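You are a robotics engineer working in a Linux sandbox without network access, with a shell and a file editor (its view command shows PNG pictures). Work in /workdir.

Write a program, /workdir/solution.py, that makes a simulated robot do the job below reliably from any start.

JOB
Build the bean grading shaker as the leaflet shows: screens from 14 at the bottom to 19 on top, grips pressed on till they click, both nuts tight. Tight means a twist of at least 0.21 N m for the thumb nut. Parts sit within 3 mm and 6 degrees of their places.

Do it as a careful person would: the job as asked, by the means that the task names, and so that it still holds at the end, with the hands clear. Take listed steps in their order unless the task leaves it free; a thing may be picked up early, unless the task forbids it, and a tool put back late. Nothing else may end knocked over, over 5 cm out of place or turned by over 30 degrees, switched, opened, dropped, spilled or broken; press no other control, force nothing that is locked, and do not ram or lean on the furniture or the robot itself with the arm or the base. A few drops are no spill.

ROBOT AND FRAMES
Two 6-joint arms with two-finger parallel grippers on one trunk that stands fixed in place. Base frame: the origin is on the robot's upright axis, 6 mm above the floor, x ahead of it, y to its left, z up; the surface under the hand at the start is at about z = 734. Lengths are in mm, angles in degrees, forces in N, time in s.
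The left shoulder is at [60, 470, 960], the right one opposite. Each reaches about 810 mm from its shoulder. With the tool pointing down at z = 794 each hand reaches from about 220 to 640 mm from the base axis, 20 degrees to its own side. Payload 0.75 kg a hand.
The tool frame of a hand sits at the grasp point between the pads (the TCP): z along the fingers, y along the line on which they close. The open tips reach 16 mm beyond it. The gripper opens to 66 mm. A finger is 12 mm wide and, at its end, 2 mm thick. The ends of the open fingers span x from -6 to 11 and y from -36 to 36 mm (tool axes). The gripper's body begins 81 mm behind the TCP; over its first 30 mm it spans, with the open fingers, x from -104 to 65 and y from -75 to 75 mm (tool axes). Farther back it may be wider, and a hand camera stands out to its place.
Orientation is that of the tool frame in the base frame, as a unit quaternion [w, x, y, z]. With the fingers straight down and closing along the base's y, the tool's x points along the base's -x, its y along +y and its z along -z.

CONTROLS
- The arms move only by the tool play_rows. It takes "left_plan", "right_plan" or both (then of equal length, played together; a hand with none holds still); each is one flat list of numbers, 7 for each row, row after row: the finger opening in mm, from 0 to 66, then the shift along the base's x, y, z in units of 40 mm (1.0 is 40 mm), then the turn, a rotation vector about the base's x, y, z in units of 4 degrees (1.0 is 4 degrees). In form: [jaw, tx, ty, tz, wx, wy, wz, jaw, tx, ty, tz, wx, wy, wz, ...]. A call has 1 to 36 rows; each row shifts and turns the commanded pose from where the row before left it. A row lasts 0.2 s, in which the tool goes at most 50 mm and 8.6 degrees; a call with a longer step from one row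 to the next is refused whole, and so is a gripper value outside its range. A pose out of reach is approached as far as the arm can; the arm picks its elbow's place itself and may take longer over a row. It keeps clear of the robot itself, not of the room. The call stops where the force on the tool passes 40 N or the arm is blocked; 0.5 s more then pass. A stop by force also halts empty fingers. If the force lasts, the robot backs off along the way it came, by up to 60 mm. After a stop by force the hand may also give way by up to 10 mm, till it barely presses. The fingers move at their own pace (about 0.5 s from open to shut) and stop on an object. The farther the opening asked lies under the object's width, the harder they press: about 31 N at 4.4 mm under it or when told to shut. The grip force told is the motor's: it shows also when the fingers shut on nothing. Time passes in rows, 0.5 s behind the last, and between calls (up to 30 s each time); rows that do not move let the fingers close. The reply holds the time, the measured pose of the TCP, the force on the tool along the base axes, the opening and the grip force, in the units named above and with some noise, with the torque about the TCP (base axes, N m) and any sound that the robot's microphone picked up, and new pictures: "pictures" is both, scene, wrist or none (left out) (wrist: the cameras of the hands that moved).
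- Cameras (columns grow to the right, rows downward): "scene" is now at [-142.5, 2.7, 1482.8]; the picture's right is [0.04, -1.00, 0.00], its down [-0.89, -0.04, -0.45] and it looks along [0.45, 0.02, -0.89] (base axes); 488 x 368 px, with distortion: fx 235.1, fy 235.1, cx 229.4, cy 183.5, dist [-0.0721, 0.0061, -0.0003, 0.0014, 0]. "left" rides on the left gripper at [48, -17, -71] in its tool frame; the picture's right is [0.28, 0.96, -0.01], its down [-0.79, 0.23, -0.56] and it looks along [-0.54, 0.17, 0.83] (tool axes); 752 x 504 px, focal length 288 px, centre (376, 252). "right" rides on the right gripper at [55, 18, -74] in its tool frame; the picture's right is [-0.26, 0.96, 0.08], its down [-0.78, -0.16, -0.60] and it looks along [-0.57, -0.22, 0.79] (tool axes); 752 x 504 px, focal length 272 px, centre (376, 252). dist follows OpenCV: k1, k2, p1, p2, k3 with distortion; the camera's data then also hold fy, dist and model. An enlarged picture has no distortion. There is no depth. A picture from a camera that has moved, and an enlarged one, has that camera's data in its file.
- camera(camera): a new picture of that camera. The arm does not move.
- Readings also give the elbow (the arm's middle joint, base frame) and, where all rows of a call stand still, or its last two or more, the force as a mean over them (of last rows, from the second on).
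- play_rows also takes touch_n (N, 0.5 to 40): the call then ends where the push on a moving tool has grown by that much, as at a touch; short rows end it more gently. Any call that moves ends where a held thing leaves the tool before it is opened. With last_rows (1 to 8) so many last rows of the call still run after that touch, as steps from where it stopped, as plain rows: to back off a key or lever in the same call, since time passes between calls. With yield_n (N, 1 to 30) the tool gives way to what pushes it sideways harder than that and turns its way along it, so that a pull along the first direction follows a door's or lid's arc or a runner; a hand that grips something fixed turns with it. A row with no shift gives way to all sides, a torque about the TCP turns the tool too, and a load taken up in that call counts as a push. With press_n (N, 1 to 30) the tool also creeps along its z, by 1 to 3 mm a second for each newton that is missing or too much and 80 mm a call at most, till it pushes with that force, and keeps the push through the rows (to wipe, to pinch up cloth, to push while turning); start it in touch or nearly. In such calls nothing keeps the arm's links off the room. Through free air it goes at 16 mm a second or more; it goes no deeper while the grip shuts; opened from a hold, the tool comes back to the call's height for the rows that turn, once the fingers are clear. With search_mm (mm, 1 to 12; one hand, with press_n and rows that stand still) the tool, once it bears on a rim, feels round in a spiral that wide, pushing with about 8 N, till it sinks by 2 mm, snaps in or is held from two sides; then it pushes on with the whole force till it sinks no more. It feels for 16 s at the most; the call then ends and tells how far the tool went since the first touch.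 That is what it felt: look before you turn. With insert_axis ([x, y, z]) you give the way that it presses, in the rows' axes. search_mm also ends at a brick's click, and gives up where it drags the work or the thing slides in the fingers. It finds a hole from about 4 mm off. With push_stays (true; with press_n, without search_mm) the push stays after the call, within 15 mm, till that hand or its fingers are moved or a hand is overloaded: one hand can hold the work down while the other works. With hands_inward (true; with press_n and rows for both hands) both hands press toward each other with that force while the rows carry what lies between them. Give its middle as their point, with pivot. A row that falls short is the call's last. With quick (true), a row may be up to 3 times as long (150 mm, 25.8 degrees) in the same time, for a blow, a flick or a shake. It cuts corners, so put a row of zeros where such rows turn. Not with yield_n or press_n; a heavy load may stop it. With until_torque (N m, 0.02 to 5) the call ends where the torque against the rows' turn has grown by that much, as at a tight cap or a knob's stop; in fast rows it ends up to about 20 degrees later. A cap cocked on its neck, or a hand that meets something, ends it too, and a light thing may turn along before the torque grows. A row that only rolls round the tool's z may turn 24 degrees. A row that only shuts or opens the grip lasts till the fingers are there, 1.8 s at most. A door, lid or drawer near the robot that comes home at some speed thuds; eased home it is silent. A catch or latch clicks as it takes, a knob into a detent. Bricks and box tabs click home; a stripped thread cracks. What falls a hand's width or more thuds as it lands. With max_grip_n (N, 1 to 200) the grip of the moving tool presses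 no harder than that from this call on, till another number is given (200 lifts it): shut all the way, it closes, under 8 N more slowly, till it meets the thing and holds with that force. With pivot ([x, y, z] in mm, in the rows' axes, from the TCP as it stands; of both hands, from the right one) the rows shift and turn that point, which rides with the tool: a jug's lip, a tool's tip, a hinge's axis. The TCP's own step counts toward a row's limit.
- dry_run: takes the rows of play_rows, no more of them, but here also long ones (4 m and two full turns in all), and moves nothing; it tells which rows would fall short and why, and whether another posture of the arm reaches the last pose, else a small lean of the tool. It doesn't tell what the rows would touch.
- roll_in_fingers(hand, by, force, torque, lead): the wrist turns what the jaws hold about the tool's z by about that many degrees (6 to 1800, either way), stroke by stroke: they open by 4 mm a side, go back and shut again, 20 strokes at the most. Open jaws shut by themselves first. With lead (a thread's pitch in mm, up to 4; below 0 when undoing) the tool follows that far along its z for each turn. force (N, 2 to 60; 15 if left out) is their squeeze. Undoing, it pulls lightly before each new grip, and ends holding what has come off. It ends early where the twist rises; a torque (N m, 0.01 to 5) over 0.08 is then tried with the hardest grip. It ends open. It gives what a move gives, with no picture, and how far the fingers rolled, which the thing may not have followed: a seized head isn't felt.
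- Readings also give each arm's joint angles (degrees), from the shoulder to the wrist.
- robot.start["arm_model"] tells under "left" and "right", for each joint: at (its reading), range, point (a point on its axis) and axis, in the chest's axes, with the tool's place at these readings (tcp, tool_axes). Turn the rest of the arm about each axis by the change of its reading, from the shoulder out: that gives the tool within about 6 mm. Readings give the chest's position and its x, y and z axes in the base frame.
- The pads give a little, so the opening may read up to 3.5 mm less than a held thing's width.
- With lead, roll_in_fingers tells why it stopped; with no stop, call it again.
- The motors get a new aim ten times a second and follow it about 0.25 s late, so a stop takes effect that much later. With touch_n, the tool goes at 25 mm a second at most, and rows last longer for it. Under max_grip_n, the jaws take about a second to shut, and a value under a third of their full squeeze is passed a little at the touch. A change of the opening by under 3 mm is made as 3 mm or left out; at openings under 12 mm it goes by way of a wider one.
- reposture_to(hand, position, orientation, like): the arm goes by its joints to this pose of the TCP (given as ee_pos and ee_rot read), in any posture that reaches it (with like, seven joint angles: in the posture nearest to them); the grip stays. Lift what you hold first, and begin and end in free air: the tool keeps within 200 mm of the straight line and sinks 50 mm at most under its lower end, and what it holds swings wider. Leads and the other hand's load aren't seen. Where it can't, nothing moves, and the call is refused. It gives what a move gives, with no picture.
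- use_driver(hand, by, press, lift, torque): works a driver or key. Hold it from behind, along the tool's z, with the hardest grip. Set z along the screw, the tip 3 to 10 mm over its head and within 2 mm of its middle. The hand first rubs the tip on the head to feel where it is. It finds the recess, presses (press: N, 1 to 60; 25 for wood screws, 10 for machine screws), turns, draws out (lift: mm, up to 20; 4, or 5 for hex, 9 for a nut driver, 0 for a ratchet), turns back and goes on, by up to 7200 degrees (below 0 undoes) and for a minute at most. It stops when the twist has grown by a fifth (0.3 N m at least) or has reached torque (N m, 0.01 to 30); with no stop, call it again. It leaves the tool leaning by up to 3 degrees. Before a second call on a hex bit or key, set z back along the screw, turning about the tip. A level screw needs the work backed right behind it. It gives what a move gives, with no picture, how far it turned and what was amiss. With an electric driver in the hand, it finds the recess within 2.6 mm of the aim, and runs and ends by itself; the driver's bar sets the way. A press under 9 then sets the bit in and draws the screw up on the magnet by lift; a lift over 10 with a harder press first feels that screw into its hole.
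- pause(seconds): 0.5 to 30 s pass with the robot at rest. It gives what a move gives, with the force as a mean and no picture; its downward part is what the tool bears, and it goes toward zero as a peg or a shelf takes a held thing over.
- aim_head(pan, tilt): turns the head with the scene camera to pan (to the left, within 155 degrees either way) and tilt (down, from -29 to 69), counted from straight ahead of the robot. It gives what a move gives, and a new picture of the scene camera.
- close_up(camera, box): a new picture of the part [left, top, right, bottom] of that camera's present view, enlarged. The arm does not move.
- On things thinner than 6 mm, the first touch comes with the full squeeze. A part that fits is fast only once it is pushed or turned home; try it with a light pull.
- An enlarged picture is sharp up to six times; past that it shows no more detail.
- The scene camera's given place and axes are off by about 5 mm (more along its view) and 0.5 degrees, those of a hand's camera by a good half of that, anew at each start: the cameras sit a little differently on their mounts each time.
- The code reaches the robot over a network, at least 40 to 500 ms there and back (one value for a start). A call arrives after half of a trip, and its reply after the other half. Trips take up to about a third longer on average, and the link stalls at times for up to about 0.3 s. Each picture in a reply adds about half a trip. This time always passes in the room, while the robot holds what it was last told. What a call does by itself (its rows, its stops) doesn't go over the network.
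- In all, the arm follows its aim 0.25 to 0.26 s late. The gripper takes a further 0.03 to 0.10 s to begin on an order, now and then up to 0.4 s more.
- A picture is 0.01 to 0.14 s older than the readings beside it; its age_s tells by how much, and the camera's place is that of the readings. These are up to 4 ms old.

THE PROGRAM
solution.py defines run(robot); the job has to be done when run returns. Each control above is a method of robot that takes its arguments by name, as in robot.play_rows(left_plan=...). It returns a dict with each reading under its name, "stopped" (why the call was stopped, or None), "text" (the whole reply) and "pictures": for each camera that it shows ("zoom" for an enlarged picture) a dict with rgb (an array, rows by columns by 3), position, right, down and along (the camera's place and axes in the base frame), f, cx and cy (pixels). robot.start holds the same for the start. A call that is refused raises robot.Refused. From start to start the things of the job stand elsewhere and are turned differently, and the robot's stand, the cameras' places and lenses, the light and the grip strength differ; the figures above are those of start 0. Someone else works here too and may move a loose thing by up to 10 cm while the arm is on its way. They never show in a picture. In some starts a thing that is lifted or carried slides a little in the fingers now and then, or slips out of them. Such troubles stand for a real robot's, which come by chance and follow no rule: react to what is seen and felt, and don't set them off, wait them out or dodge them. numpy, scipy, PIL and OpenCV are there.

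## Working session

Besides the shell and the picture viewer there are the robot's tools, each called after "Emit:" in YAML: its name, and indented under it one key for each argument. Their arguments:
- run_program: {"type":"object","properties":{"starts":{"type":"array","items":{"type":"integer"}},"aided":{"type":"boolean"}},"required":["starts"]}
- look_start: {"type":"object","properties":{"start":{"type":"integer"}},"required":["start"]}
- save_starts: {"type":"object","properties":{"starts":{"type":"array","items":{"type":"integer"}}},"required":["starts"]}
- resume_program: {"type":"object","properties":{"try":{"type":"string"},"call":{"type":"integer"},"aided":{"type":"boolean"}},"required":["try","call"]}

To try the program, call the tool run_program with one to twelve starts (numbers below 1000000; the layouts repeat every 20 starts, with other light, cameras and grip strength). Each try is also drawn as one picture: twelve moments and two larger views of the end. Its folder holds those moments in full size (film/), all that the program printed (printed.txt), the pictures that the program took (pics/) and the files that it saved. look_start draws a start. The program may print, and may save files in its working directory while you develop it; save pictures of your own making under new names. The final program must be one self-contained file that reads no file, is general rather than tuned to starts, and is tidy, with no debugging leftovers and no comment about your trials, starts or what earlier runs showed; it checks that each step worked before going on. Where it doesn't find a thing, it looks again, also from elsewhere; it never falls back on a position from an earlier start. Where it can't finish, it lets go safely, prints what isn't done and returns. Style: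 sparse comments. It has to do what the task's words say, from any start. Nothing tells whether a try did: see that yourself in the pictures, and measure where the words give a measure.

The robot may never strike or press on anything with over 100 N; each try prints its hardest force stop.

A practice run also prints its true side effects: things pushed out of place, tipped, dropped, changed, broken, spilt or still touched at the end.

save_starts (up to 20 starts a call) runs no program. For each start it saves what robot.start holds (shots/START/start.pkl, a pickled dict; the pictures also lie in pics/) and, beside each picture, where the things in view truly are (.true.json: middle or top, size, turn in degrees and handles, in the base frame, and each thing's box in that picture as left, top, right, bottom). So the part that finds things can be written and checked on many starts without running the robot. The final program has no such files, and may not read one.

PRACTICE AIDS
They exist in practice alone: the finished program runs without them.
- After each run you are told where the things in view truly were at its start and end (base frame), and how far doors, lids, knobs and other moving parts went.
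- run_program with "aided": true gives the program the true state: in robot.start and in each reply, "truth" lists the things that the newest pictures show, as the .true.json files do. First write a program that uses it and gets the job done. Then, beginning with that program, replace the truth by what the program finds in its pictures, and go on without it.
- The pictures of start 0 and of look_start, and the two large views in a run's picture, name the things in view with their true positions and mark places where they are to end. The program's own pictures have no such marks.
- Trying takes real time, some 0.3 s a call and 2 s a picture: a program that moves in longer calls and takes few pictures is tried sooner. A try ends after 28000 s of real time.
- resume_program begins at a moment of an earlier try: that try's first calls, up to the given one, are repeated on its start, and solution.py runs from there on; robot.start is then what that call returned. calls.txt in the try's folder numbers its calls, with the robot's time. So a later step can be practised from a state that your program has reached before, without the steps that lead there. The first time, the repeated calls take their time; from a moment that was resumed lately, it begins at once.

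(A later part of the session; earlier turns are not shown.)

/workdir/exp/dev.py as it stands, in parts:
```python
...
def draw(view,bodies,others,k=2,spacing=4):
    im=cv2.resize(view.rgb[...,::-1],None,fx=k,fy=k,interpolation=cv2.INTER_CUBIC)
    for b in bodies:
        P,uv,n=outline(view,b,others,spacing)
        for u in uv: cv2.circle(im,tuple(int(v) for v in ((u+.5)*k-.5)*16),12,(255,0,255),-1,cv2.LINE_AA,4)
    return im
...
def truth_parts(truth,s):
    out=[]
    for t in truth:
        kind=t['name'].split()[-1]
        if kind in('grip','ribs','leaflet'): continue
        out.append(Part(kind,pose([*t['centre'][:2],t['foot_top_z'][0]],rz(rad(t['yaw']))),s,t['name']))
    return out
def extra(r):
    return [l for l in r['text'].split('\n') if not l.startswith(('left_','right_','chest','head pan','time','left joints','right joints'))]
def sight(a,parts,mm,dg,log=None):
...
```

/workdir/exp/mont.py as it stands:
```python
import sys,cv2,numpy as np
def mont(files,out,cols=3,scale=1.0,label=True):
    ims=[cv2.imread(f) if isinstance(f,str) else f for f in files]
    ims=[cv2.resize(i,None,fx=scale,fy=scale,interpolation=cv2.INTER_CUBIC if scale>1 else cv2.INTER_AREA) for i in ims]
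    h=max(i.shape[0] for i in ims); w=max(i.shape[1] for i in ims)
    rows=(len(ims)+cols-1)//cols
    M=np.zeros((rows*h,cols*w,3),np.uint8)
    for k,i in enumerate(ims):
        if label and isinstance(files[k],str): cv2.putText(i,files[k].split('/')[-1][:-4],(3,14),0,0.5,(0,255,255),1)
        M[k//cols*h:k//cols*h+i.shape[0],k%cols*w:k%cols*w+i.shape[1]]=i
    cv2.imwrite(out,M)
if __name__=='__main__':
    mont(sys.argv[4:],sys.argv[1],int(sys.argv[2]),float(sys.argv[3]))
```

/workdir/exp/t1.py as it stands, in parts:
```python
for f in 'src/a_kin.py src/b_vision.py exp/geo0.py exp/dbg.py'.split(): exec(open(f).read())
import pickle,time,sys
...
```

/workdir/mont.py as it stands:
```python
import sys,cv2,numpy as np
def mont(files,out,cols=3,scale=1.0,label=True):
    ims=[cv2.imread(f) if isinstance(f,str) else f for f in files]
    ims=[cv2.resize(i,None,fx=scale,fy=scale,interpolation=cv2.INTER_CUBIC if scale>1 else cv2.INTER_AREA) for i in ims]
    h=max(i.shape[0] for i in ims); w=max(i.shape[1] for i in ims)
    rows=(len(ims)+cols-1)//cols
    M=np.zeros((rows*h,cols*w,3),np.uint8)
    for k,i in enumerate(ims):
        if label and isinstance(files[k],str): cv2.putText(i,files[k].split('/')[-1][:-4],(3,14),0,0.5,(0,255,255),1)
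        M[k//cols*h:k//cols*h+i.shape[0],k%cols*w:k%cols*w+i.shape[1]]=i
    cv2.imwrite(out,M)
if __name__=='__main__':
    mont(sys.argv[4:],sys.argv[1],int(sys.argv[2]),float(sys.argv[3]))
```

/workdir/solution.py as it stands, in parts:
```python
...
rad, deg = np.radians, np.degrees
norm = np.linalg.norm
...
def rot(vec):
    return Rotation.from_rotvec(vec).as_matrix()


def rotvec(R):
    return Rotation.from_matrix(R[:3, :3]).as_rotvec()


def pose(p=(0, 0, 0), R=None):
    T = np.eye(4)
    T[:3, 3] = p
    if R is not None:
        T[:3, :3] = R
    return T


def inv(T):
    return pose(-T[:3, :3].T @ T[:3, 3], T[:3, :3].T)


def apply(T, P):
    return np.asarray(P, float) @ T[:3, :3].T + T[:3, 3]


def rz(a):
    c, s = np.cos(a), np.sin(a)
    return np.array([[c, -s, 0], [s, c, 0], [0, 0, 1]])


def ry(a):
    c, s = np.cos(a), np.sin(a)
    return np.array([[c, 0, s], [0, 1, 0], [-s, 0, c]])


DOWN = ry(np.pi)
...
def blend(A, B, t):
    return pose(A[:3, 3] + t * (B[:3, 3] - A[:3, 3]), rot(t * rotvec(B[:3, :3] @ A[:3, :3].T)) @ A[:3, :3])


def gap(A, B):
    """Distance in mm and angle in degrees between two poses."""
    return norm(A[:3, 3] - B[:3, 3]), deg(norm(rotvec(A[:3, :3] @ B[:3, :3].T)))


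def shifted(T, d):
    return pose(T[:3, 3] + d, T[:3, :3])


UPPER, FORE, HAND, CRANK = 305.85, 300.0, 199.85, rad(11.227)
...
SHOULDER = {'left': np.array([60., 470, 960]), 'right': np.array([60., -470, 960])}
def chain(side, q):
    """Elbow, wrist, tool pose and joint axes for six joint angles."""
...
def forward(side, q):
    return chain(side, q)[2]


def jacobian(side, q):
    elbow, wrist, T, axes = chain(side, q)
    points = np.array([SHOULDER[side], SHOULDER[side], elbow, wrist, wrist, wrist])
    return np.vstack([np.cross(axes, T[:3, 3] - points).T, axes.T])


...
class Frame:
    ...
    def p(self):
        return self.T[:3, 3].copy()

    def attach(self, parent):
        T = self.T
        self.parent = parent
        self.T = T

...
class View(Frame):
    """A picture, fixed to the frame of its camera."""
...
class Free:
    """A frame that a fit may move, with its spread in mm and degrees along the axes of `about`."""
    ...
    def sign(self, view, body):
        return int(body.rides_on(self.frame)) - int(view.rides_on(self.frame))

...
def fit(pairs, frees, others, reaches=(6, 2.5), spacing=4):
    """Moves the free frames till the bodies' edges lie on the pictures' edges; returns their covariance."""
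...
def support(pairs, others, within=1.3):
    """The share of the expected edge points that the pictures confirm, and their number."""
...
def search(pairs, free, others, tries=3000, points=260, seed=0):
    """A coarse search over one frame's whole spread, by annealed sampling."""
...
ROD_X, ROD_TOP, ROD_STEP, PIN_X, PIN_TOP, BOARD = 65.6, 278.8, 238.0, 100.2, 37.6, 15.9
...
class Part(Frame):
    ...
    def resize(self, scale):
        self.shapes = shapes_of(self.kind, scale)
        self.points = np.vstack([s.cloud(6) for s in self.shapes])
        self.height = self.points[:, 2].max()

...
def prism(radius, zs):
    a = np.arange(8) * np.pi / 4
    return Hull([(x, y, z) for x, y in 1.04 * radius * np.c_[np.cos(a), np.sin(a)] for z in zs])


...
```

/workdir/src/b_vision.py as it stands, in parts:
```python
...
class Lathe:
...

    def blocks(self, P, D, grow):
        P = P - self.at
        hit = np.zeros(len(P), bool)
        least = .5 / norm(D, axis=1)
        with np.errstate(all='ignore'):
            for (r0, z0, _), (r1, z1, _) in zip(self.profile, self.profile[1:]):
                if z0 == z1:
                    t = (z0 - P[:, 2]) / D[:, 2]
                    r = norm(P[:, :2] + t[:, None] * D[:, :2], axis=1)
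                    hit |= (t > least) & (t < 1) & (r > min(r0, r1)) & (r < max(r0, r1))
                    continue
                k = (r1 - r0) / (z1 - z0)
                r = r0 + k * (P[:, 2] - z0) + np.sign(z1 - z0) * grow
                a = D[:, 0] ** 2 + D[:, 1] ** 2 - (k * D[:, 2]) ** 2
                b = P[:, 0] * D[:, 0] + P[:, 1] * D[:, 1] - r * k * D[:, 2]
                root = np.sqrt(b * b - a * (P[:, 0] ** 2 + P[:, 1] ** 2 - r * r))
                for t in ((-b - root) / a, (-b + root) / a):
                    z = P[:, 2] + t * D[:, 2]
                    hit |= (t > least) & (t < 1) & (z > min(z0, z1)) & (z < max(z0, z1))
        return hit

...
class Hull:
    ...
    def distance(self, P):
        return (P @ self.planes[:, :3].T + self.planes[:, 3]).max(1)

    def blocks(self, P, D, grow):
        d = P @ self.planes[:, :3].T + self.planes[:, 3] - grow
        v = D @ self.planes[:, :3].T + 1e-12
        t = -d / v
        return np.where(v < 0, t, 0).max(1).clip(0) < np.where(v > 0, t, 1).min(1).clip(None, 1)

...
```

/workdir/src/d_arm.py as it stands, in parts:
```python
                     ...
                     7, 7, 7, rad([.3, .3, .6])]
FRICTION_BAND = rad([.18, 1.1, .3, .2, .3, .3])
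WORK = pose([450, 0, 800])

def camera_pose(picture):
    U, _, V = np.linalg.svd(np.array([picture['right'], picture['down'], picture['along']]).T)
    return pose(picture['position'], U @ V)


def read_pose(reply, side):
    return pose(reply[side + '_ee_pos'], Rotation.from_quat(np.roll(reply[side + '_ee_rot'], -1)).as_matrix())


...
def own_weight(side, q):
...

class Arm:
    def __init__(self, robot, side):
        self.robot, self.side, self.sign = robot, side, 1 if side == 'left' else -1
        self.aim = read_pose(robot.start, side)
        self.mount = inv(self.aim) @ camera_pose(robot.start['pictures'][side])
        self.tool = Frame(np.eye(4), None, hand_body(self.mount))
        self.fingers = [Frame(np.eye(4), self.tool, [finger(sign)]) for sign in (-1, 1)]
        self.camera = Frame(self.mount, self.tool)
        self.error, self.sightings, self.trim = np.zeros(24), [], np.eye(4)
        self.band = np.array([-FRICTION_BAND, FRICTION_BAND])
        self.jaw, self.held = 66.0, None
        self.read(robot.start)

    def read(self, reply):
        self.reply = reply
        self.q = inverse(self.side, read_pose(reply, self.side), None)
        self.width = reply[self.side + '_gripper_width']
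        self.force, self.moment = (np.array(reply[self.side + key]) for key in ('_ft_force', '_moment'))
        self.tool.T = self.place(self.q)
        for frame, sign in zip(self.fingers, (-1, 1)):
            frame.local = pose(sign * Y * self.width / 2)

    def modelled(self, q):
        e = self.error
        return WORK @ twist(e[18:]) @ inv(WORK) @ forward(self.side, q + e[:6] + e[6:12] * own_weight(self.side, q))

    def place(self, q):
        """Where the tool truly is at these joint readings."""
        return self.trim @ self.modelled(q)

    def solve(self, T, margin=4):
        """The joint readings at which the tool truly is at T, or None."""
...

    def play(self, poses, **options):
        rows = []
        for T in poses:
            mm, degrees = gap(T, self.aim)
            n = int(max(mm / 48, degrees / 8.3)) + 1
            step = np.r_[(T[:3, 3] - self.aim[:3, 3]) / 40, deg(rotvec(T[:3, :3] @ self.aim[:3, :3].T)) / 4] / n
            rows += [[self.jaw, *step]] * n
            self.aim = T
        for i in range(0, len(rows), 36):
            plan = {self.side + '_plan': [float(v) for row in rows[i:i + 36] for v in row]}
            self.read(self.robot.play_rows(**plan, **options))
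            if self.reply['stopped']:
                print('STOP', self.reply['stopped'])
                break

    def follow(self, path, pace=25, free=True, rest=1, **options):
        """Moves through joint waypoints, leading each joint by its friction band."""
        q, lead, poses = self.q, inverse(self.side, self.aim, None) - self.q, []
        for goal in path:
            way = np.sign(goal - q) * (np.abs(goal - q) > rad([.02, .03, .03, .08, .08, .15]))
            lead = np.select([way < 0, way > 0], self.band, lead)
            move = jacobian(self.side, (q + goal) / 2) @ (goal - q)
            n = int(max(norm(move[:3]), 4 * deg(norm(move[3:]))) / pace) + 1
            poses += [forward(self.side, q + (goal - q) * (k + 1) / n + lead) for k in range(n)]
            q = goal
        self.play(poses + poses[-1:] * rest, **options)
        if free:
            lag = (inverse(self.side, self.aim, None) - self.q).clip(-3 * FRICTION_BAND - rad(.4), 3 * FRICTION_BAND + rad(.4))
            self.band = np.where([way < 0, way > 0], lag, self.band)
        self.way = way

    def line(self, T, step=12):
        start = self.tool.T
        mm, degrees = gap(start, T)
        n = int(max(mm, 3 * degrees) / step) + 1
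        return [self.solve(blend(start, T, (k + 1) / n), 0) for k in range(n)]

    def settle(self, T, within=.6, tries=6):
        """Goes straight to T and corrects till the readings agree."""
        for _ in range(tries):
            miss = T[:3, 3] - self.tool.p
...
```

View /tmp/a.png

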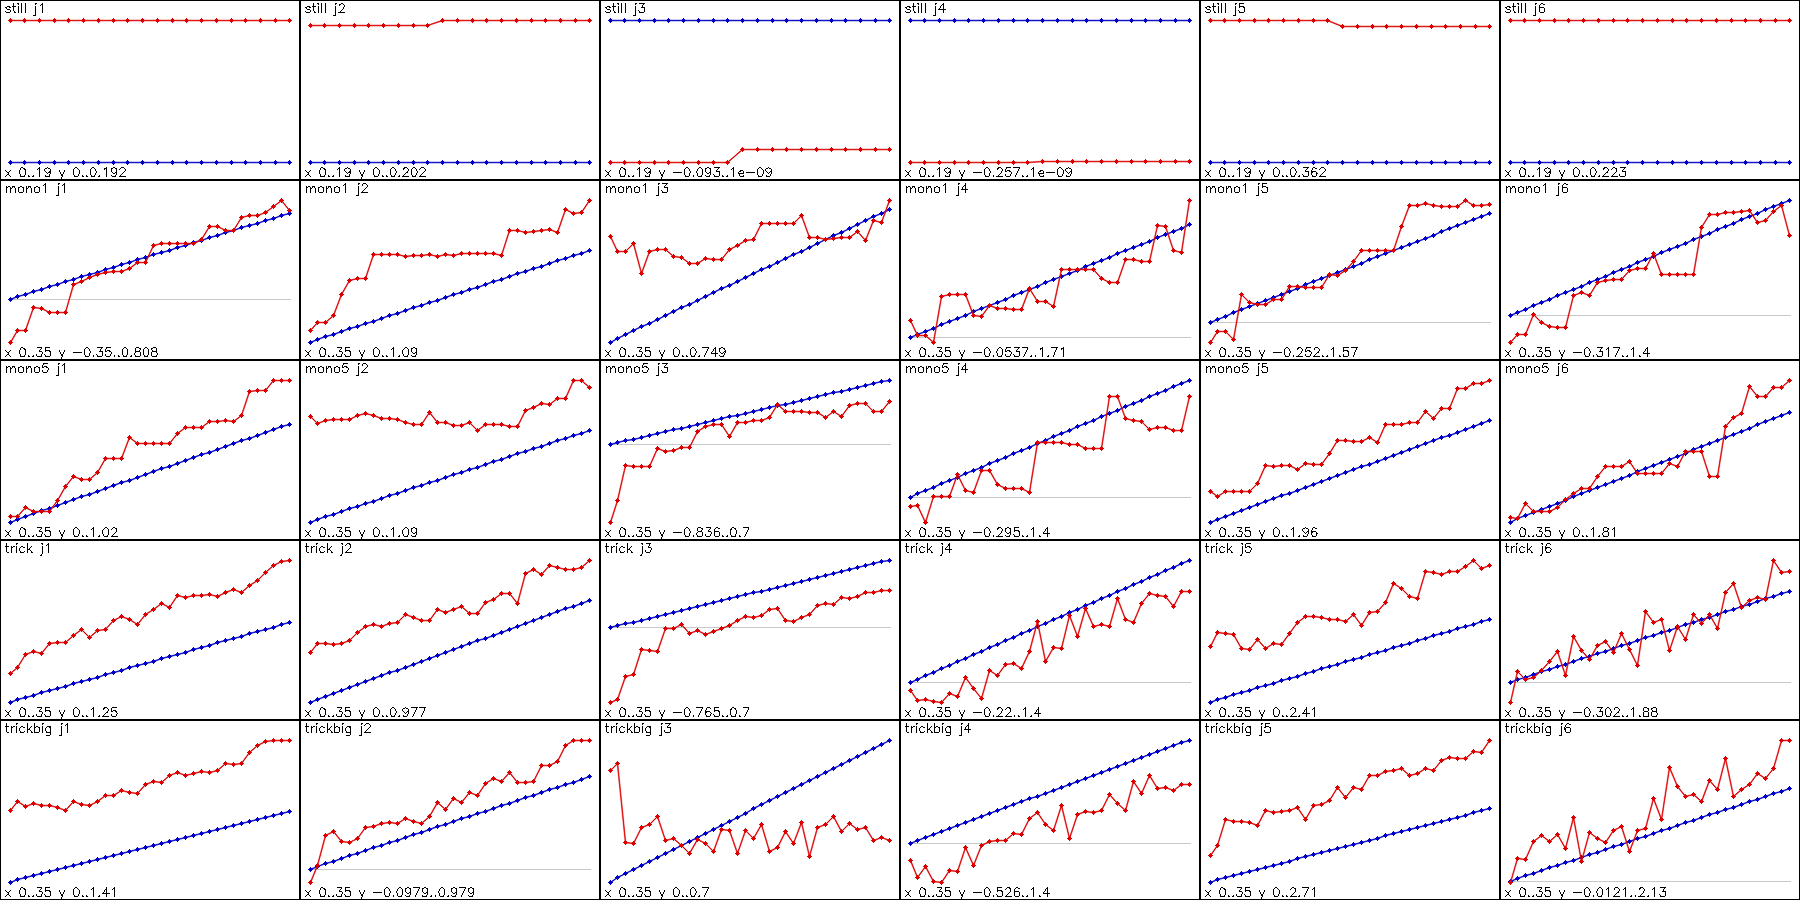

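```bash
cd /workdir
python3 - <<'E'
s=open('src/d_arm.py').read()
s=s.replace("FRICTION_BAND = rad([.18, 1.1, .3, .2, .3, .3])\n","STIFFNESS = np.array([43, 265, 227, 12, 37, 10.])\n")
s=s.replace("class Arm:",'''def friction_band(side, q):
    """How far the command has to lead each joint to move it backward (first row) or forward."""
    load = own_weight(side, q)
    middle = -load * [0, .185, .1, 1.2, .3, 0]
    half = [.13, .32, .4, .1, .13, .2] + np.abs(load) * [0, .088, 0, 0, 0, 0]
    return rad([middle - half, middle + half])


class Trouble(Exception):
    pass


class Arm:''')
s=s.replace("""        self.band = np.array([-FRICTION_BAND, FRICTION_BAND])
        self.jaw, self.held = 66.0, None
        self.read(robot.start)
""","""        self.forearm = Frame(np.eye(4), None, [prism(42, (0, 115)), prism(28, (115, FORE))])
        self.links = [self.tool, self.forearm, *self.fingers]
        self.jaw, self.held, self.bias, self.heard = 66.0, None, np.zeros(6), []
        self.read(robot.reposture_to(hand=side, position=robot.start[side + '_ee_pos'],
                                     orientation=robot.start[side + '_ee_rot'],
                                     like=robot.start[side + '_joint angles']))
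""")
s=s.replace("""        self.tool.T = self.place(self.q)
        for frame, sign""","""        self.tool.T = self.place(self.q)
        self.forearm.T = pose(chain(self.side, self.q)[1], rz(self.q[0]) @ ry(self.q[1] + self.q[2] + np.pi))
        for frame, sign""")
i=s.index("    def play(")
s=s[:i]+'''    def play(self, poses, **options):
        rows = []
        for T in poses:
            mm, degrees = gap(T, self.aim)
            n = int(max(mm / 48, degrees / 8.3)) + 1
            shift = np.round((T[:3, 3] - self.aim[:3, 3]) / n, 1)
            turn = np.round(deg(rotvec(T[:3, :3] @ self.aim[:3, :3].T)) / n, 2)
            rows += [[self.jaw, *shift / 40, *turn / 4]] * n
            self.aim = pose(self.aim[:3, 3] + n * shift, rot(n * rad(turn)) @ self.aim[:3, :3])
        for i in range(0, len(rows), 36):
            plan = {self.side + '_plan': [float(v) for row in rows[i:i + 36] for v in row]}
            self.read(self.robot.play_rows(**plan, **options))
            if self.reply['stopped']:
                self.aim = read_pose(self.reply, self.side)
                raise Trouble(self.reply['stopped'])

    def follow(self, path, pace=25, free=True, **options):
        """Moves through joint waypoints, leading each joint by its friction band."""
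        if any(q is None for q in path):
            raise Trouble('a pose is out of reach')
        steps = [self.q]
        for goal in path:
            move = jacobian(self.side, (steps[-1] + goal) / 2) @ (goal - steps[-1])
            length = max(norm(move[:3]), 4.5 * deg(norm(move[3:])))
            steps += list(np.linspace(steps[-1], goal, int(length / pace) + 2)[1:])
        for _ in range(int(np.log2(1 + min(length, pace) / 6))):
            steps.insert(-1, (steps[-2] + steps[-1]) / 2)
        poses = []
        for a, b in zip(steps, steps[1:]):
            way = np.sign(b - a) * (np.abs(b - a) > rad([.02, .02, .03, .08, .08, .15]))
            band = friction_band(self.side, b)
            poses.append(forward(self.side, b + self.bias + np.select([way < 0, way > 0], band, band.mean(0))))
        self.play(poses + poses[-1:], **options)
        if free:
            self.bias = (self.bias + .35 * (steps[-1] - self.q).clip(-rad(.6), rad(.6))).clip(-rad(1.5), rad(1.5))

    def line(self, T, step=15):
        start = self.tool.T
        mm, degrees = gap(start, T)
        n = int(max(mm, 3 * degrees) / step) + 1
        return [self.solve(blend(start, T, (k + 1) / n), -3) for k in range(n)]

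    def settle(self, T, within=1.0, tries=6):
        """Goes straight to T and corrects till the readings agree."""
        for n in range(tries):
            if norm((T[:3, 3] - self.tool.p) * [1, 1, .5]) < within and gap(T, self.tool.T)[1] < .4 + .5 * within:
                break
            self.follow(self.line(T), 15)
        return n

    def grip(self, opening, **options):
        self.jaw = float(np.clip(opening, 0, 66))
        self.play([self.aim] * 2, **options)
'''
open('src/d_arm.py','w').write(s)
E
cat > src/e_cell.py <<'E'


# ---------------------------------------------------------------- looking

class Cell:
    """The robot, and the table as far as it has been seen."""

    def __init__(self, robot):
        self.robot = robot
        self.arms = [Arm(robot, side) for side in SHOULDER]
        self.parts, self.scale = [], 1.0
        self.head = self.whole = self.base = None

    def solids(self):
        return self.parts + [link for arm in self.arms for link in arm.links]

    def aim_head(self, pan, tilt):
        self.whole = self.robot.aim_head(pan=pan, tilt=tilt)['pictures']['scene']
        self.head = Frame(camera_pose(self.whole))

    def enlarge(self, point, span, arm=None):
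        """An enlarged picture, `span` mm high at the point, from the head or from a hand."""
        camera, whole = (arm.camera, self.robot.start['pictures'][arm.side]) if arm else (self.head, self.whole)
        C = apply(inv(camera.T), point)
        x = C[:2] / max(C[2], 1)
        k1, k2 = whole.get('dist', (0, 0))[:2]
        size = np.array(whole['rgb'].shape[1::-1])
        half = size / 2 * np.clip(span * whole['f'] / max(C[2], 1) / size[1], 1 / 6, .9)
        c = np.clip(x * (1 + k1 * (x @ x) + k2 * (x @ x) ** 2) * whole['f'] + [whole['cx'], whole['cy']], half, size - half)
        reply = self.robot.close_up(camera=arm.side if arm else 'scene', box=[int(v) for v in (*c - half, *c + half)])
        return View(reply['pictures']['zoom'], camera)

    def hand_view(self, arm):
        return View(self.robot.camera(camera=arm.side)['pictures'][arm.side], arm.camera)
E
cat > exp/e7.py <<'E'
def setup(robot,s,side='right'):
    c=Cell(robot); a=c.arms[side=='right']; g=a.sign; c.scale=s
    c.parts=parts=truth_parts(robot.start['truth'],s); c.base=base=[p for p in parts if p.kind=='base'][0]
    for b in c.arms:
        b.follow(b.line(pose([330,b.aim[1,3]+b.sign*40,1090],DOWN))+[b.solve(pose([330,470*b.sign,1080],rz(rad(-65*b.sign))@DOWN))])
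    c.aim_head(0,50)
    vs=[c.enlarge([450,-250,760],450),c.enlarge(base.middle,300)]
    pairs=[(v,b) for v in vs for b in parts]; f=Free(c.head,6,.5); search(pairs,f,parts); fit(pairs,[f],parts); print('head',support(pairs,parts))
    sight(a,parts,6,3); by=base.p[1]
    for i,(P,yaw,lean,roll) in enumerate([((340,by+230*g,1085),50,25,-45),((400,by+330*g,890),40,5,70),((520,by+300*g,900),70,30,40),((300,by+250*g,880),60,-5,-30)]):
        a.follow([a.solve(pose(P,rz(rad(-g*yaw))@ry(-rad(lean))@rz(rad(-g*roll))@DOWN))]); sight(a,parts,4,1.5)
    return c,a
N=[0]
def observe(c,a,focus,frees,tag):
    vs=[c.hand_view(a),c.enlarge(focus,70,a),c.enlarge(focus,130)]
    pairs=[(v,b) for v in vs for b in c.parts]; ft=Free(a.tool,1.2,.3)
    C=fit(pairs,[ft]+frees,c.solids(),(10,5,2.5))
    print(tag,'obs',[np.r_[f.x[:3],deg(f.x[3:])] for f in [ft]+frees],[np.round(support([(v,f.frame) for v in vs],c.solids()),2) for f in frees])
    a.trim=a.tool.T@inv(a.modelled(a.q)); N[0]+=1
    ims=[draw(v,c.parts,c.solids(),1,6) for v in vs]; ims[2]=cv2.resize(ims[2],(660,504)); ims[1]=cv2.resize(ims[1],(752,504))
    cv2.imwrite(f'o{N[0]:02d}_{tag}.png',np.hstack(ims))
def st(a,tag,T=None):
    print(tag,'t',a.reply['time'],'miss',(a.tool.p-T[:3,3]) if T is not None else a.tool.p,deg(rotvec(a.tool.T[:3,:3]@T[:3,:3].T)) if T is not None else '','F',a.force,'M',a.moment,'w',a.width,a.reply[a.side+'_finger_force'],extra(a.reply))
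def run(robot):
    s=1.032; c,a=setup(robot,s); base=c.base
    nut=min([p for p in c.parts if p.kind=='nut'],key=lambda p:p.p[1])
    G=pose(nut.p+Z*18.5,rz(rad(20))@DOWN)
    a.grip(45); a.follow([a.solve(shifted(G,Z*80))]); print(a.settle(shifted(G,Z*22),1.5))
    observe(c,a,nut.middle,[Free(nut,[3,3,0],0)],'prepick'); G=pose(nut.p+Z*18.5,G[:3,:3])
    print(a.settle(G,1)); st(a,'at',G); a.grip(0); st(a,'shut',G); nut.attach(a.tool); a.held=nut
    a.follow(a.line(shifted(G,Z*80))); st(a,'lift')
    tip=apply(base.T,[ROD_X*s,0,ROD_TOP*s]); R=rz(rad(35))@DOWN
    a.follow([a.solve(pose(tip+[0,-150,70],R)),a.solve(pose(tip+Z*50,R))]); print(a.settle(pose(tip+Z*26,R),1.5))
    observe(c,a,nut.middle,[Free(nut,3,[4,4,0]),Free(base,[1,1,0],[0,0,.5])],'hover')
    def goal(h):
        tip=apply(base.T,[ROD_X*s,0,ROD_TOP*s+h]); n=nut.T; Rn=rot(np.cross(n[:3,2],Z))@n[:3,:3]
        return pose(tip,Rn)@inv(nut.local)
    T=goal(3); print(a.settle(T,.5,10)); st(a,'hover',T)
    observe(c,a,nut.middle,[Free(nut,1,[1,1,0]),Free(base,[1,1,0],[0,0,.5])],'hover2')
    T0=goal(0)
    for h in (-4,-9,-16,-23,-28,-32,-35):
        a.follow(a.line(shifted(T0,Z*h)),10,False); st(a,f'down{h}',T0)
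        if a.tool.p[2]-T0[2,3]>h+4.5: break
    observe(c,a,nut.middle,[Free(nut,3,[4,4,0]),Free(base,[1,1,0],[1,1,.5])],'down')
    for i in range(10):
        a.read(robot.roll_in_fingers(hand='right',by=360,force=15,torque=.3,lead=2)); a.aim=read_pose(a.reply,'right'); a.jaw=a.width; st(a,'roll',T0); print(a.reply['stopped'])
        observe(c,a,nut.middle,[Free(nut,3,[2,2,0]),Free(base,[1,1,0],[0,0,.5])],'roll'); print('nut in base',apply(inv(base.T),nut.p)/s)
        if 'twist' in a.reply['text']: break
E
cat src/*.py exp/dev.py exp/e7.py > solution.py; python3 -c "import solution"
```

```text
(no output)
```

Emit:
run_program:
  starts: [20]
  aided: true

```text
start 20: the program ran to its end; ended at 222 s after 84 calls; force stops 0; side effects: none; picture: runs/014_start20/film.png
truly, at the start (base frame, mm): catch pan middle [294.0, -318.0, 752.0], turned -164.0 degrees; blue grading screen middle [619.0, 103.0, 752.0], turned -118.0 degrees; red grading screen middle [392.0, -402.0, 752.0], turned -101.0 degrees; yellow grading screen middle [597.0, -71.0, 752.0], turned -127.0 degrees; green grading screen middle [574.0, -216.0, 752.0], turned -89.0 degrees; black grading screen middle [487.0, 224.0, 752.0], turned -119.0 degrees; white grading screen middle [543.0, -340.0, 752.0], turned -98.0 degrees; shaker lid middle [402.0, 89.0, 750.0], turned -110.0 degrees; clamp bar middle [362.0, -72.0, 749.0], turned -104.0 degrees; rubber buffer middle [490.0, 97.0, 742.0], turned -22.0 degrees; thumb nut middle [609.0, 256.0, 742.0], turned -86.0 degrees; shaker grip middle [392.0, 248.0, 749.0], turned -11.0 degrees; thumb nut middle [556.0, -497.0, 742.0], turned -180.0 degrees; shaker grip middle [409.0, -496.0, 749.0], turned -127.0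 degrees; shaker base middle [453.0, -108.0, 878.0], turned -100.0 degrees; wooden ribs middle [359.0, -69.0, 738.0], turned -97.0 degrees
truly, at the end (base frame, mm): catch pan middle [294.0, -318.0, 752.0], turned -164.0 degrees; blue grading screen middle [619.0, 103.0, 752.0], turned -118.0 degrees; red grading screen middle [392.0, -402.0, 752.0], turned -101.0 degrees; yellow grading screen middle [598.0, -71.0, 752.0], turned -127.0 degrees; green grading screen middle [574.0, -216.0, 752.0], turned -89.0 degrees; black grading screen middle [487.0, 224.0, 752.0], turned -119.0 degrees; white grading screen middle [543.0, -340.0, 752.0], turned -98.0 degrees; shaker lid middle [402.0, 89.0, 750.0], turned -110.0 degrees; clamp bar middle [362.0, -72.0, 749.0], turned -104.0 degrees; rubber buffer middle [490.0, 97.0, 742.0], turned -22.0 degrees; rubber buffer middle [604.0, -433.0, 742.0], turned 111.0 degrees; thumb nut middle [609.0, 256.0, 742.0], turned -86.0 degrees; shaker grip middle [392.0, 248.0, 749.0], turned -11.0 degrees; thumb nut middle [444.0, -184.0, 1026.0], turned -42.0 degrees; shaker grip middle [409.0, -496.0, 749.0], turned -127.0 degrees; shaker base middle [464.0, -119.0, 878.0], turned -108.0 degrees
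0.04])] [array([ 0.75, 77.  ]), array([  0.57, 115.  ])]
nut in base [ 75.55  -2.04 319.56]
roll t 205.6 miss [ 4.45 -8.96 43.87] [  -3.12   -0.81 -173.81] F [-3.5 -1.3 -4.6] M [0.01 0.05 0.05] w 0.0 8.4 ['fingers rolled: 0.0', 'strokes: 0', 'stopped: the jaws are shut, and hold nothing']
the jaws are shut, and hold nothing
roll obs [array([-0.14, -0.08, -0.  , -0.02, -0.04,  0.  ]), array([-1.01,  0.19, -0.02, -1.27,  1.21,  0.  ]), array([ 0.03,  0.01, -0.  ,  0.  , -0.  ,  0.  ])] [array([ 0.77, 77.  ]), array([  0.58, 113.  ])]
nut in base [ 75.92  -3.14 319.6 ]
roll t 209.2 miss [ 4.29 -8.99 43.88] [  -3.15   -0.86 -173.81] F [-3.3 -2.9 -2.6] M [-0.02  0.09  0.03] w 0.0 8.1 ['fingers rolled: 0.0', 'strokes: 0', 'stopped: the jaws are shut, and hold nothing']
the jaws are shut, and hold nothing
roll obs [array([-0.09, -0.11,  0.  ,  0.01, -0.02,  0.  ]), array([-0.74,  0.46, -0.02,  0.  ,  0.87,  0.  ]), array([-0.06, -0.15, -0.  ,  0.  , -0.  , -0.04])] [array([ 0.71, 78.  ]), array([  0.61, 115.  ])]
nut in base [ 75.96  -3.92 319.6 ]
roll t 212.9 miss [ 4.15 -8.96 43.88] [  -3.18   -0.87 -173.81] F [-2.5 -1.8 -2.7] M [0.05 0.03 0.07] w 0.0 8.0 ['fingers rolled: 0.0', 'strokes: 0', 'stopped: the jaws are shut, and hold nothing']
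the jaws are shut, and hold nothing
roll obs [array([-0.06, -0.09, -0.05,  0.02, -0.01,  0.  ]), array([-0.56,  0.37,  0.31,  0.48,  0.79,  0.  ]), array([ 0.02,  0.07,  0.  , -0.  , -0.  ,  0.02])] [array([ 0.77, 78.  ]), array([  0.64, 115.  ])]
nut in base [ 75.85  -4.77 319.97]
roll t 216.7 miss [ 4.05 -8.93 43.94] [  -3.     -0.97 -173.82] F [-3.7 -1.7 -3.7] M [0.04 0.08 0.04] w 0.0 8.4 ['fingers rolled: 0.0', 'strokes: 0', 'stopped: the jaws are shut, and hold nothing']
the jaws are shut, and hold nothing
roll obs [array([-0.04, -0.08, -0.05,  0.01, -0.01,  0.  ]), array([-0.46,  0.33,  0.31,  0.39,  0.56, -0.  ]), array([-0.  ,  0.01,  0.  , -0.  , -0.  ,  0.  ])] [array([ 0.75, 81.  ]), array([  0.64, 115.  ])]
nut in base [ 75.75  -5.35 320.34]
roll t 220.4 miss [ 3.97 -8.9  43.99] [  -3.02   -0.96 -173.82] F [-1.9 -2.4 -3.3] M [0.01 0.09 0.03] w 0.0 8.7 ['fingers rolled: 0.0', 'strokes: 0', 'stopped: the jaws are shut, and hold nothing']
the jaws are shut, and hold nothing
roll obs [array([-0.02, -0.05, -0.08, -0.  , -0.  , -0.  ]), array([-0.28,  0.19,  0.47, -0.09,  0.02, -0.  ]), array([-0.01, -0.07, -0.  ,  0.  , -0.  , -0.02])] [array([ 0.73, 81.  ]), array([  0.64, 115.  ])]
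nut in base [ 75.67  -5.6  320.87]
```

```bash
cd /workdir && cat > exp/pr.sh <<'E'
sed 's/array//g; s/np.float64//g; s/  */ /g; s/\[ /[/g; s/, /,/g; s/[()]//g' "$1"
E
sh exp/pr.sh runs/014_start20/printed.txt | cut -c1-260 | head -42; cd runs/014_start20; python3 ../../mont.py /tmp/a.png 1 .8 o01* o03* o04*
```

```text
head 0.9259343148357871,4415
sight 0.8941238750661725,1889 pred err [4.91 -1.89 2.92] [-0.23 -2.06 0.5 ] sd [0.44 0.52 0.3 ]
sight 0.9202373104812129,1517 pred err [-5.17 -4.62 -2.65] [0.35 -0.22 -0.05] sd [0.45 0.38 0.19]
sight 0.9340584636301835,1471 pred err [-2.51 -0.04 -3.19] [-0.14 0.18 -0.14] sd [0.25 0.18 0.14]
sight 0.9100428367444074,2101 pred err [0.59 -0.35 -0.76] [-0.11 0.07 0.16] sd [0.19 0.19 0.13]
sight 0.9124600638977636,1565 pred err [-0.25 1.45 -0.06] [0.07 -0.06 0.03] sd [0.19 0.2 0.13]
3
prepick obs [[0.,0.,0.,0.,0.,0.],[0.02,0.34,0. ,-0. ,0. ,0. ]] [[1.,51.]]
3
at t 50.2 miss [-0.03 -0.52 -0.78] [-0.09 0.08 -0.1 ] F [15.3 -2.1 -6.9] M [-0.07 -0.11 0.03] w 45.0 0.1 []
shut t 51.6 miss [-1.14 -0.03 -0.89] [0.02 0.1 -0.1 ] F [13.9 -0.3 -0.7] M [-0.08 0.01 0.01] w 26.1 32.7 []
lift t 53.9 miss [554.25 -497.4 829.49] F [-2.8 0.4 -7.1] M [-0.05 -0.32 -0.01] w 26.1 32.6 []
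2
hover obs [[-0.36,0.1 ,-0.11,0. ,-0.01,-0. ],[-1.93,-1.34,0.66,0.32,0.53,0. ],[-0.09,-0.2 ,-0. ,0. ,0. ,-0.06]] [[0.95,40. ],[0.94,142. ]]
1
hover t 65.1 miss [-0.32 -0.09 0.52] [-0.1 0.16 -0.15] F [17.6 14.4 7.2] M [-0.28 0.23 -0.06] w 26.1 33.5 []
hover2 obs [[-0.12,0.07,0.06,-0.01,-0.02,-0. ],[-0.06,-0.08,-0.04,-0.14,0.22,-0. ],[0.,0.,0.,0.,0.,0.]] [[0.95,39. ],[0.99,143. ]]
down-4 t 68.0 miss [-1.25 0.19 -2.91] [0.11 -0.04 0.01] F [18.1 15.3 6.9] M [-0.43 0.2 -0.03] w 26.1 33.0 []
down-9 t 69.4 miss [-1.13 0.09 -2.81] [0.65 -0.59 0. ] F [4. 4.9 11.6] M [-0.02 -0.26 -0.07] w 26.1 32.9 []
down obs [[0.04,0. ,0.04,0. ,-0. ,-0. ],[0.22,0.08,-0.24,0.61,0.43,0. ],[-0. ,-0.04,0. ,0.1 ,0.05,-0.01]] [[0.93,41. ],[0.97,144. ]]
roll t 108.3 miss [4.5 -6.56 -3.91] [-3.18 -0.44 -174.02] F [-1.9 -0.1 -0.4] M [-0.24 -0.07 -0.04] w 26.8 12.5 ['fingers rolled: 153.0','strokes: 5','stopped: the arm has no room for the strokes']
the arm has no room for the strokes
roll obs [[0.45,-0.1 ,-0.08,-0.02,0.06,0. ],[2.42,1.54,0.53,-0.13,-2.39,0. ],[-0.31,0.16,0. ,-0. ,-0. ,0.05]] [[0.94,50. ],[0.39,152. ]]
nut in base [73.51 3.16 275.45]
roll t 136.7 miss [5.44 -7.11 -2.85] [-2.58 0.18 -129.63] F [4.2 2.7 1.6] M [0.25 -0.47 0.05] w 26.7 12.4 ['fingers rolled: 15.0','strokes: 3','stopped: the arm has no room for the strokes']
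the arm has no room for the strokes
roll obs [[0.24,-0.14,0.13,0. ,0. ,0. ],[1.08,1.35,-0.85,-0.13,0.12,-0. ],[-0.02,1.2 ,0. ,-0. ,0. ,0.35]] [[0.95,39. ],[0.41,149. ]]
nut in base [73. 1.29 275.5 ]
roll t 191.4 miss [4.83 -8.74 43.78] [-3.22 -0.64 -173.81] F [-10.9 -9.4 -10.3] M [0.24 -0.23 0.04] w 65.7 0.2 ['stopped: the force on the tool changed by as much as was asked; the commanded pose is now the measured one','fingers rolled: 81.0','strokes: 2']
the force on the tool changed by as much as was asked; the commanded pose is now the measured one
roll obs [[-0.15,-0.04,0.15,-0. ,0. ,-0. ],[-0.98,-0.1 ,-0.93,-0.04,-0.18,-0. ],[0.77,1.78,0. ,-0. ,0. ,0.52]] [[0.45,73. ],[0.61,109. ]]
nut in base [74.2 -1.01 319.73]
roll t 198.1 miss [4.59 -8.82 43.84] [-3.05 -0.59 -173.81] F [-2.3 -2.1 -3.6] M [0.03 0.07 0.01] w 0.0 8.5 ['fingers rolled: 0.0','strokes: 0','stopped: the jaws are shut,and hold nothing']
the jaws are shut,and hold nothing
roll obs [[-0.12,-0.01,0.17,-0.05,-0.07,0. ],[-0.72,-0.2 ,-1.03,-3. ,2.02,0. ],[-0.13,-0.01,-0. ,-0. ,-0. ,-0. ]] [[0.72,78. ],[0.62,111. ]]
nut in base [74.95 -1.67 318.77]
roll t 201.9 miss [4.49 -8.89 43.78] [-3.09 -0.71 -173.81] F [-3.6 -1.9 -3.8] M [0.05 0.09 0.01] w 0.0 8.0 ['fingers rolled: 0.0','strokes: 0','stopped: the jaws are shut,and hold nothing']
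the jaws are shut,and hold nothing
roll obs [[-0.08,0.03,-0.1 ,-0.04,-0.06,0. ],[-0.42,-0.36,0.59,-2.46,1.67,-0. ],[-0.03,0.13,0. ,-0. ,-0. ,0.04]] [[0.75,77. ],[0.57,115. ]]
nut in base [75.55 -2.04 319.56]
roll t 205.6 miss [4.45 -8.96 43.87] [-3.12 -0.81 -173.81] F [-3.5 -1.3 -4.6] M [0.01 0.05 0.05] w 0.0 8.4 ['fingers rolled: 0.0','strokes: 0','stopped: the jaws are shut,and hold nothing']
the jaws are shut,and hold nothing
```

View /tmp/a.png

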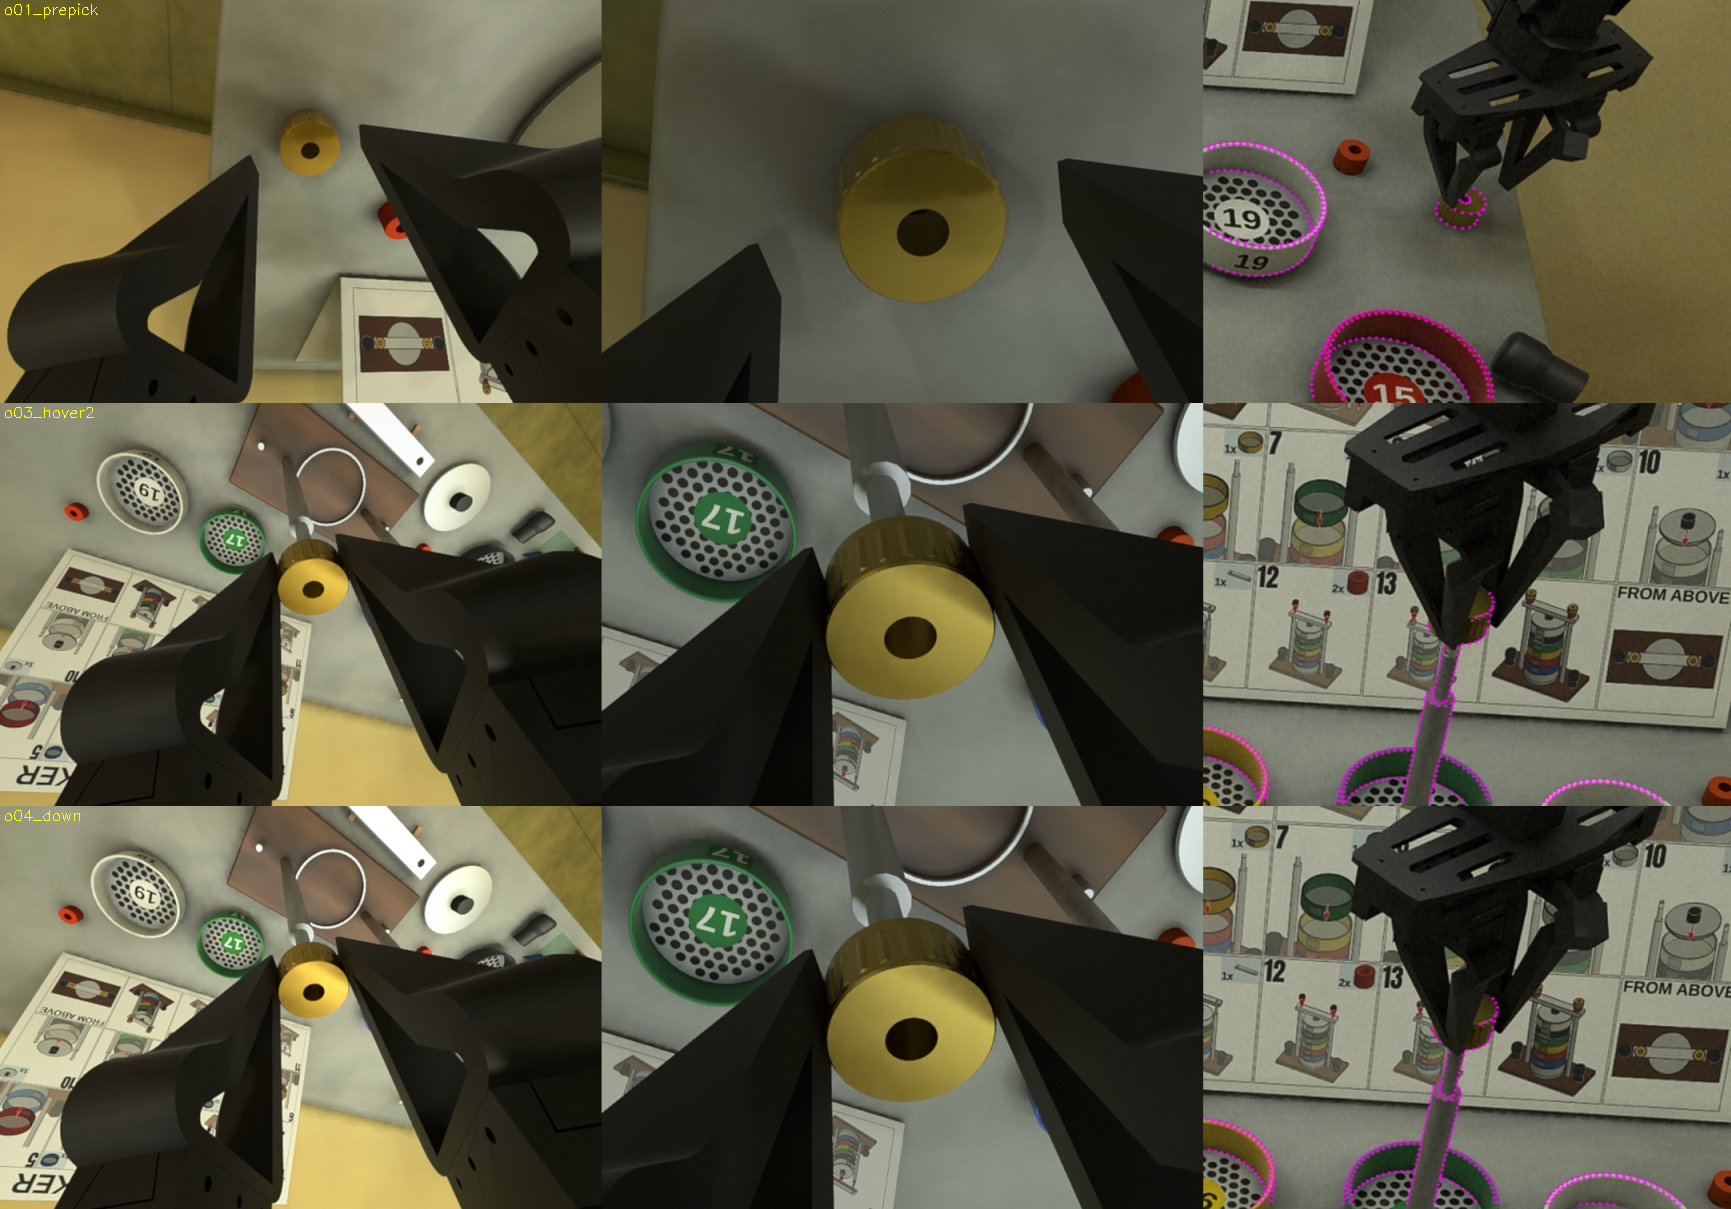

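```bash
cd /workdir && python3 - <<'E'
s=open('src/b_vision.py').read()
s=s.replace("""    def blocks(self, P, D, grow):
        d = P @ self.planes""","""    def blocks(self, P, D, grow):
        if self.distance(P[:1] + D[:1])[0] < 8:
            return np.zeros(len(P), bool)
        d = P @ self.planes""")
open('src/b_vision.py','w').write(s)
s=open('exp/e7.py').read()
i=s.index("    for i in range(10):\n        a.read(robot.roll")
s=s[:i]+'''    def around(az,lean,roll=0):
        R=rz(rad(az))@ry(-rad(lean))@DOWN; ax=apply(base.T,[ROD_X*s,0,0]); return pose([ax[0],ax[1],nut.middle[2]+1]-R[:,2]*9,R)
    for i in range(14):
        lean,az0,az1=(0,95,-25) if i<4 else (35,85,-15)
        if i:
            a.follow([a.solve(around(az,lean)) for az in np.linspace(az1,az0,8)]); n=a.settle(around(az0,lean),.8); a.grip(0); nut.attach(a.tool)
        else: az0=35
        T0=a.tool.T; ax=apply(base.T,[ROD_X*s,0,0]); n0=nut.p
        path=[a.solve(pose(ax-Z*(1.5+t/360*2),rz(-rad(t)))@pose(-ax)@T0,-3) for t in np.arange(5,az0-az1+1,5)]
        for k in range(0,len(path),5):
            a.follow(path[k:k+5],30,False); print('   ',nut.p-n0,'F',a.force,'M',a.moment,a.width,extra(a.reply))
        a.grip(38); nut.attach(None)
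        observe(c,a,nut.middle,[Free(nut,2,[2,2,0]),Free(base,[1,1,0],[0,0,.5])],'roll'); print('nut in base',apply(inv(base.T),nut.p)/s,'tilt',deg(np.arccos(nut.T[2,2])),'base',base.p)
'''
open('exp/e7.py','w').write(s)
E
cat src/*.py exp/dev.py exp/e7.py > solution.py; python3 -c "import solution"
```

```text
(no output)
```

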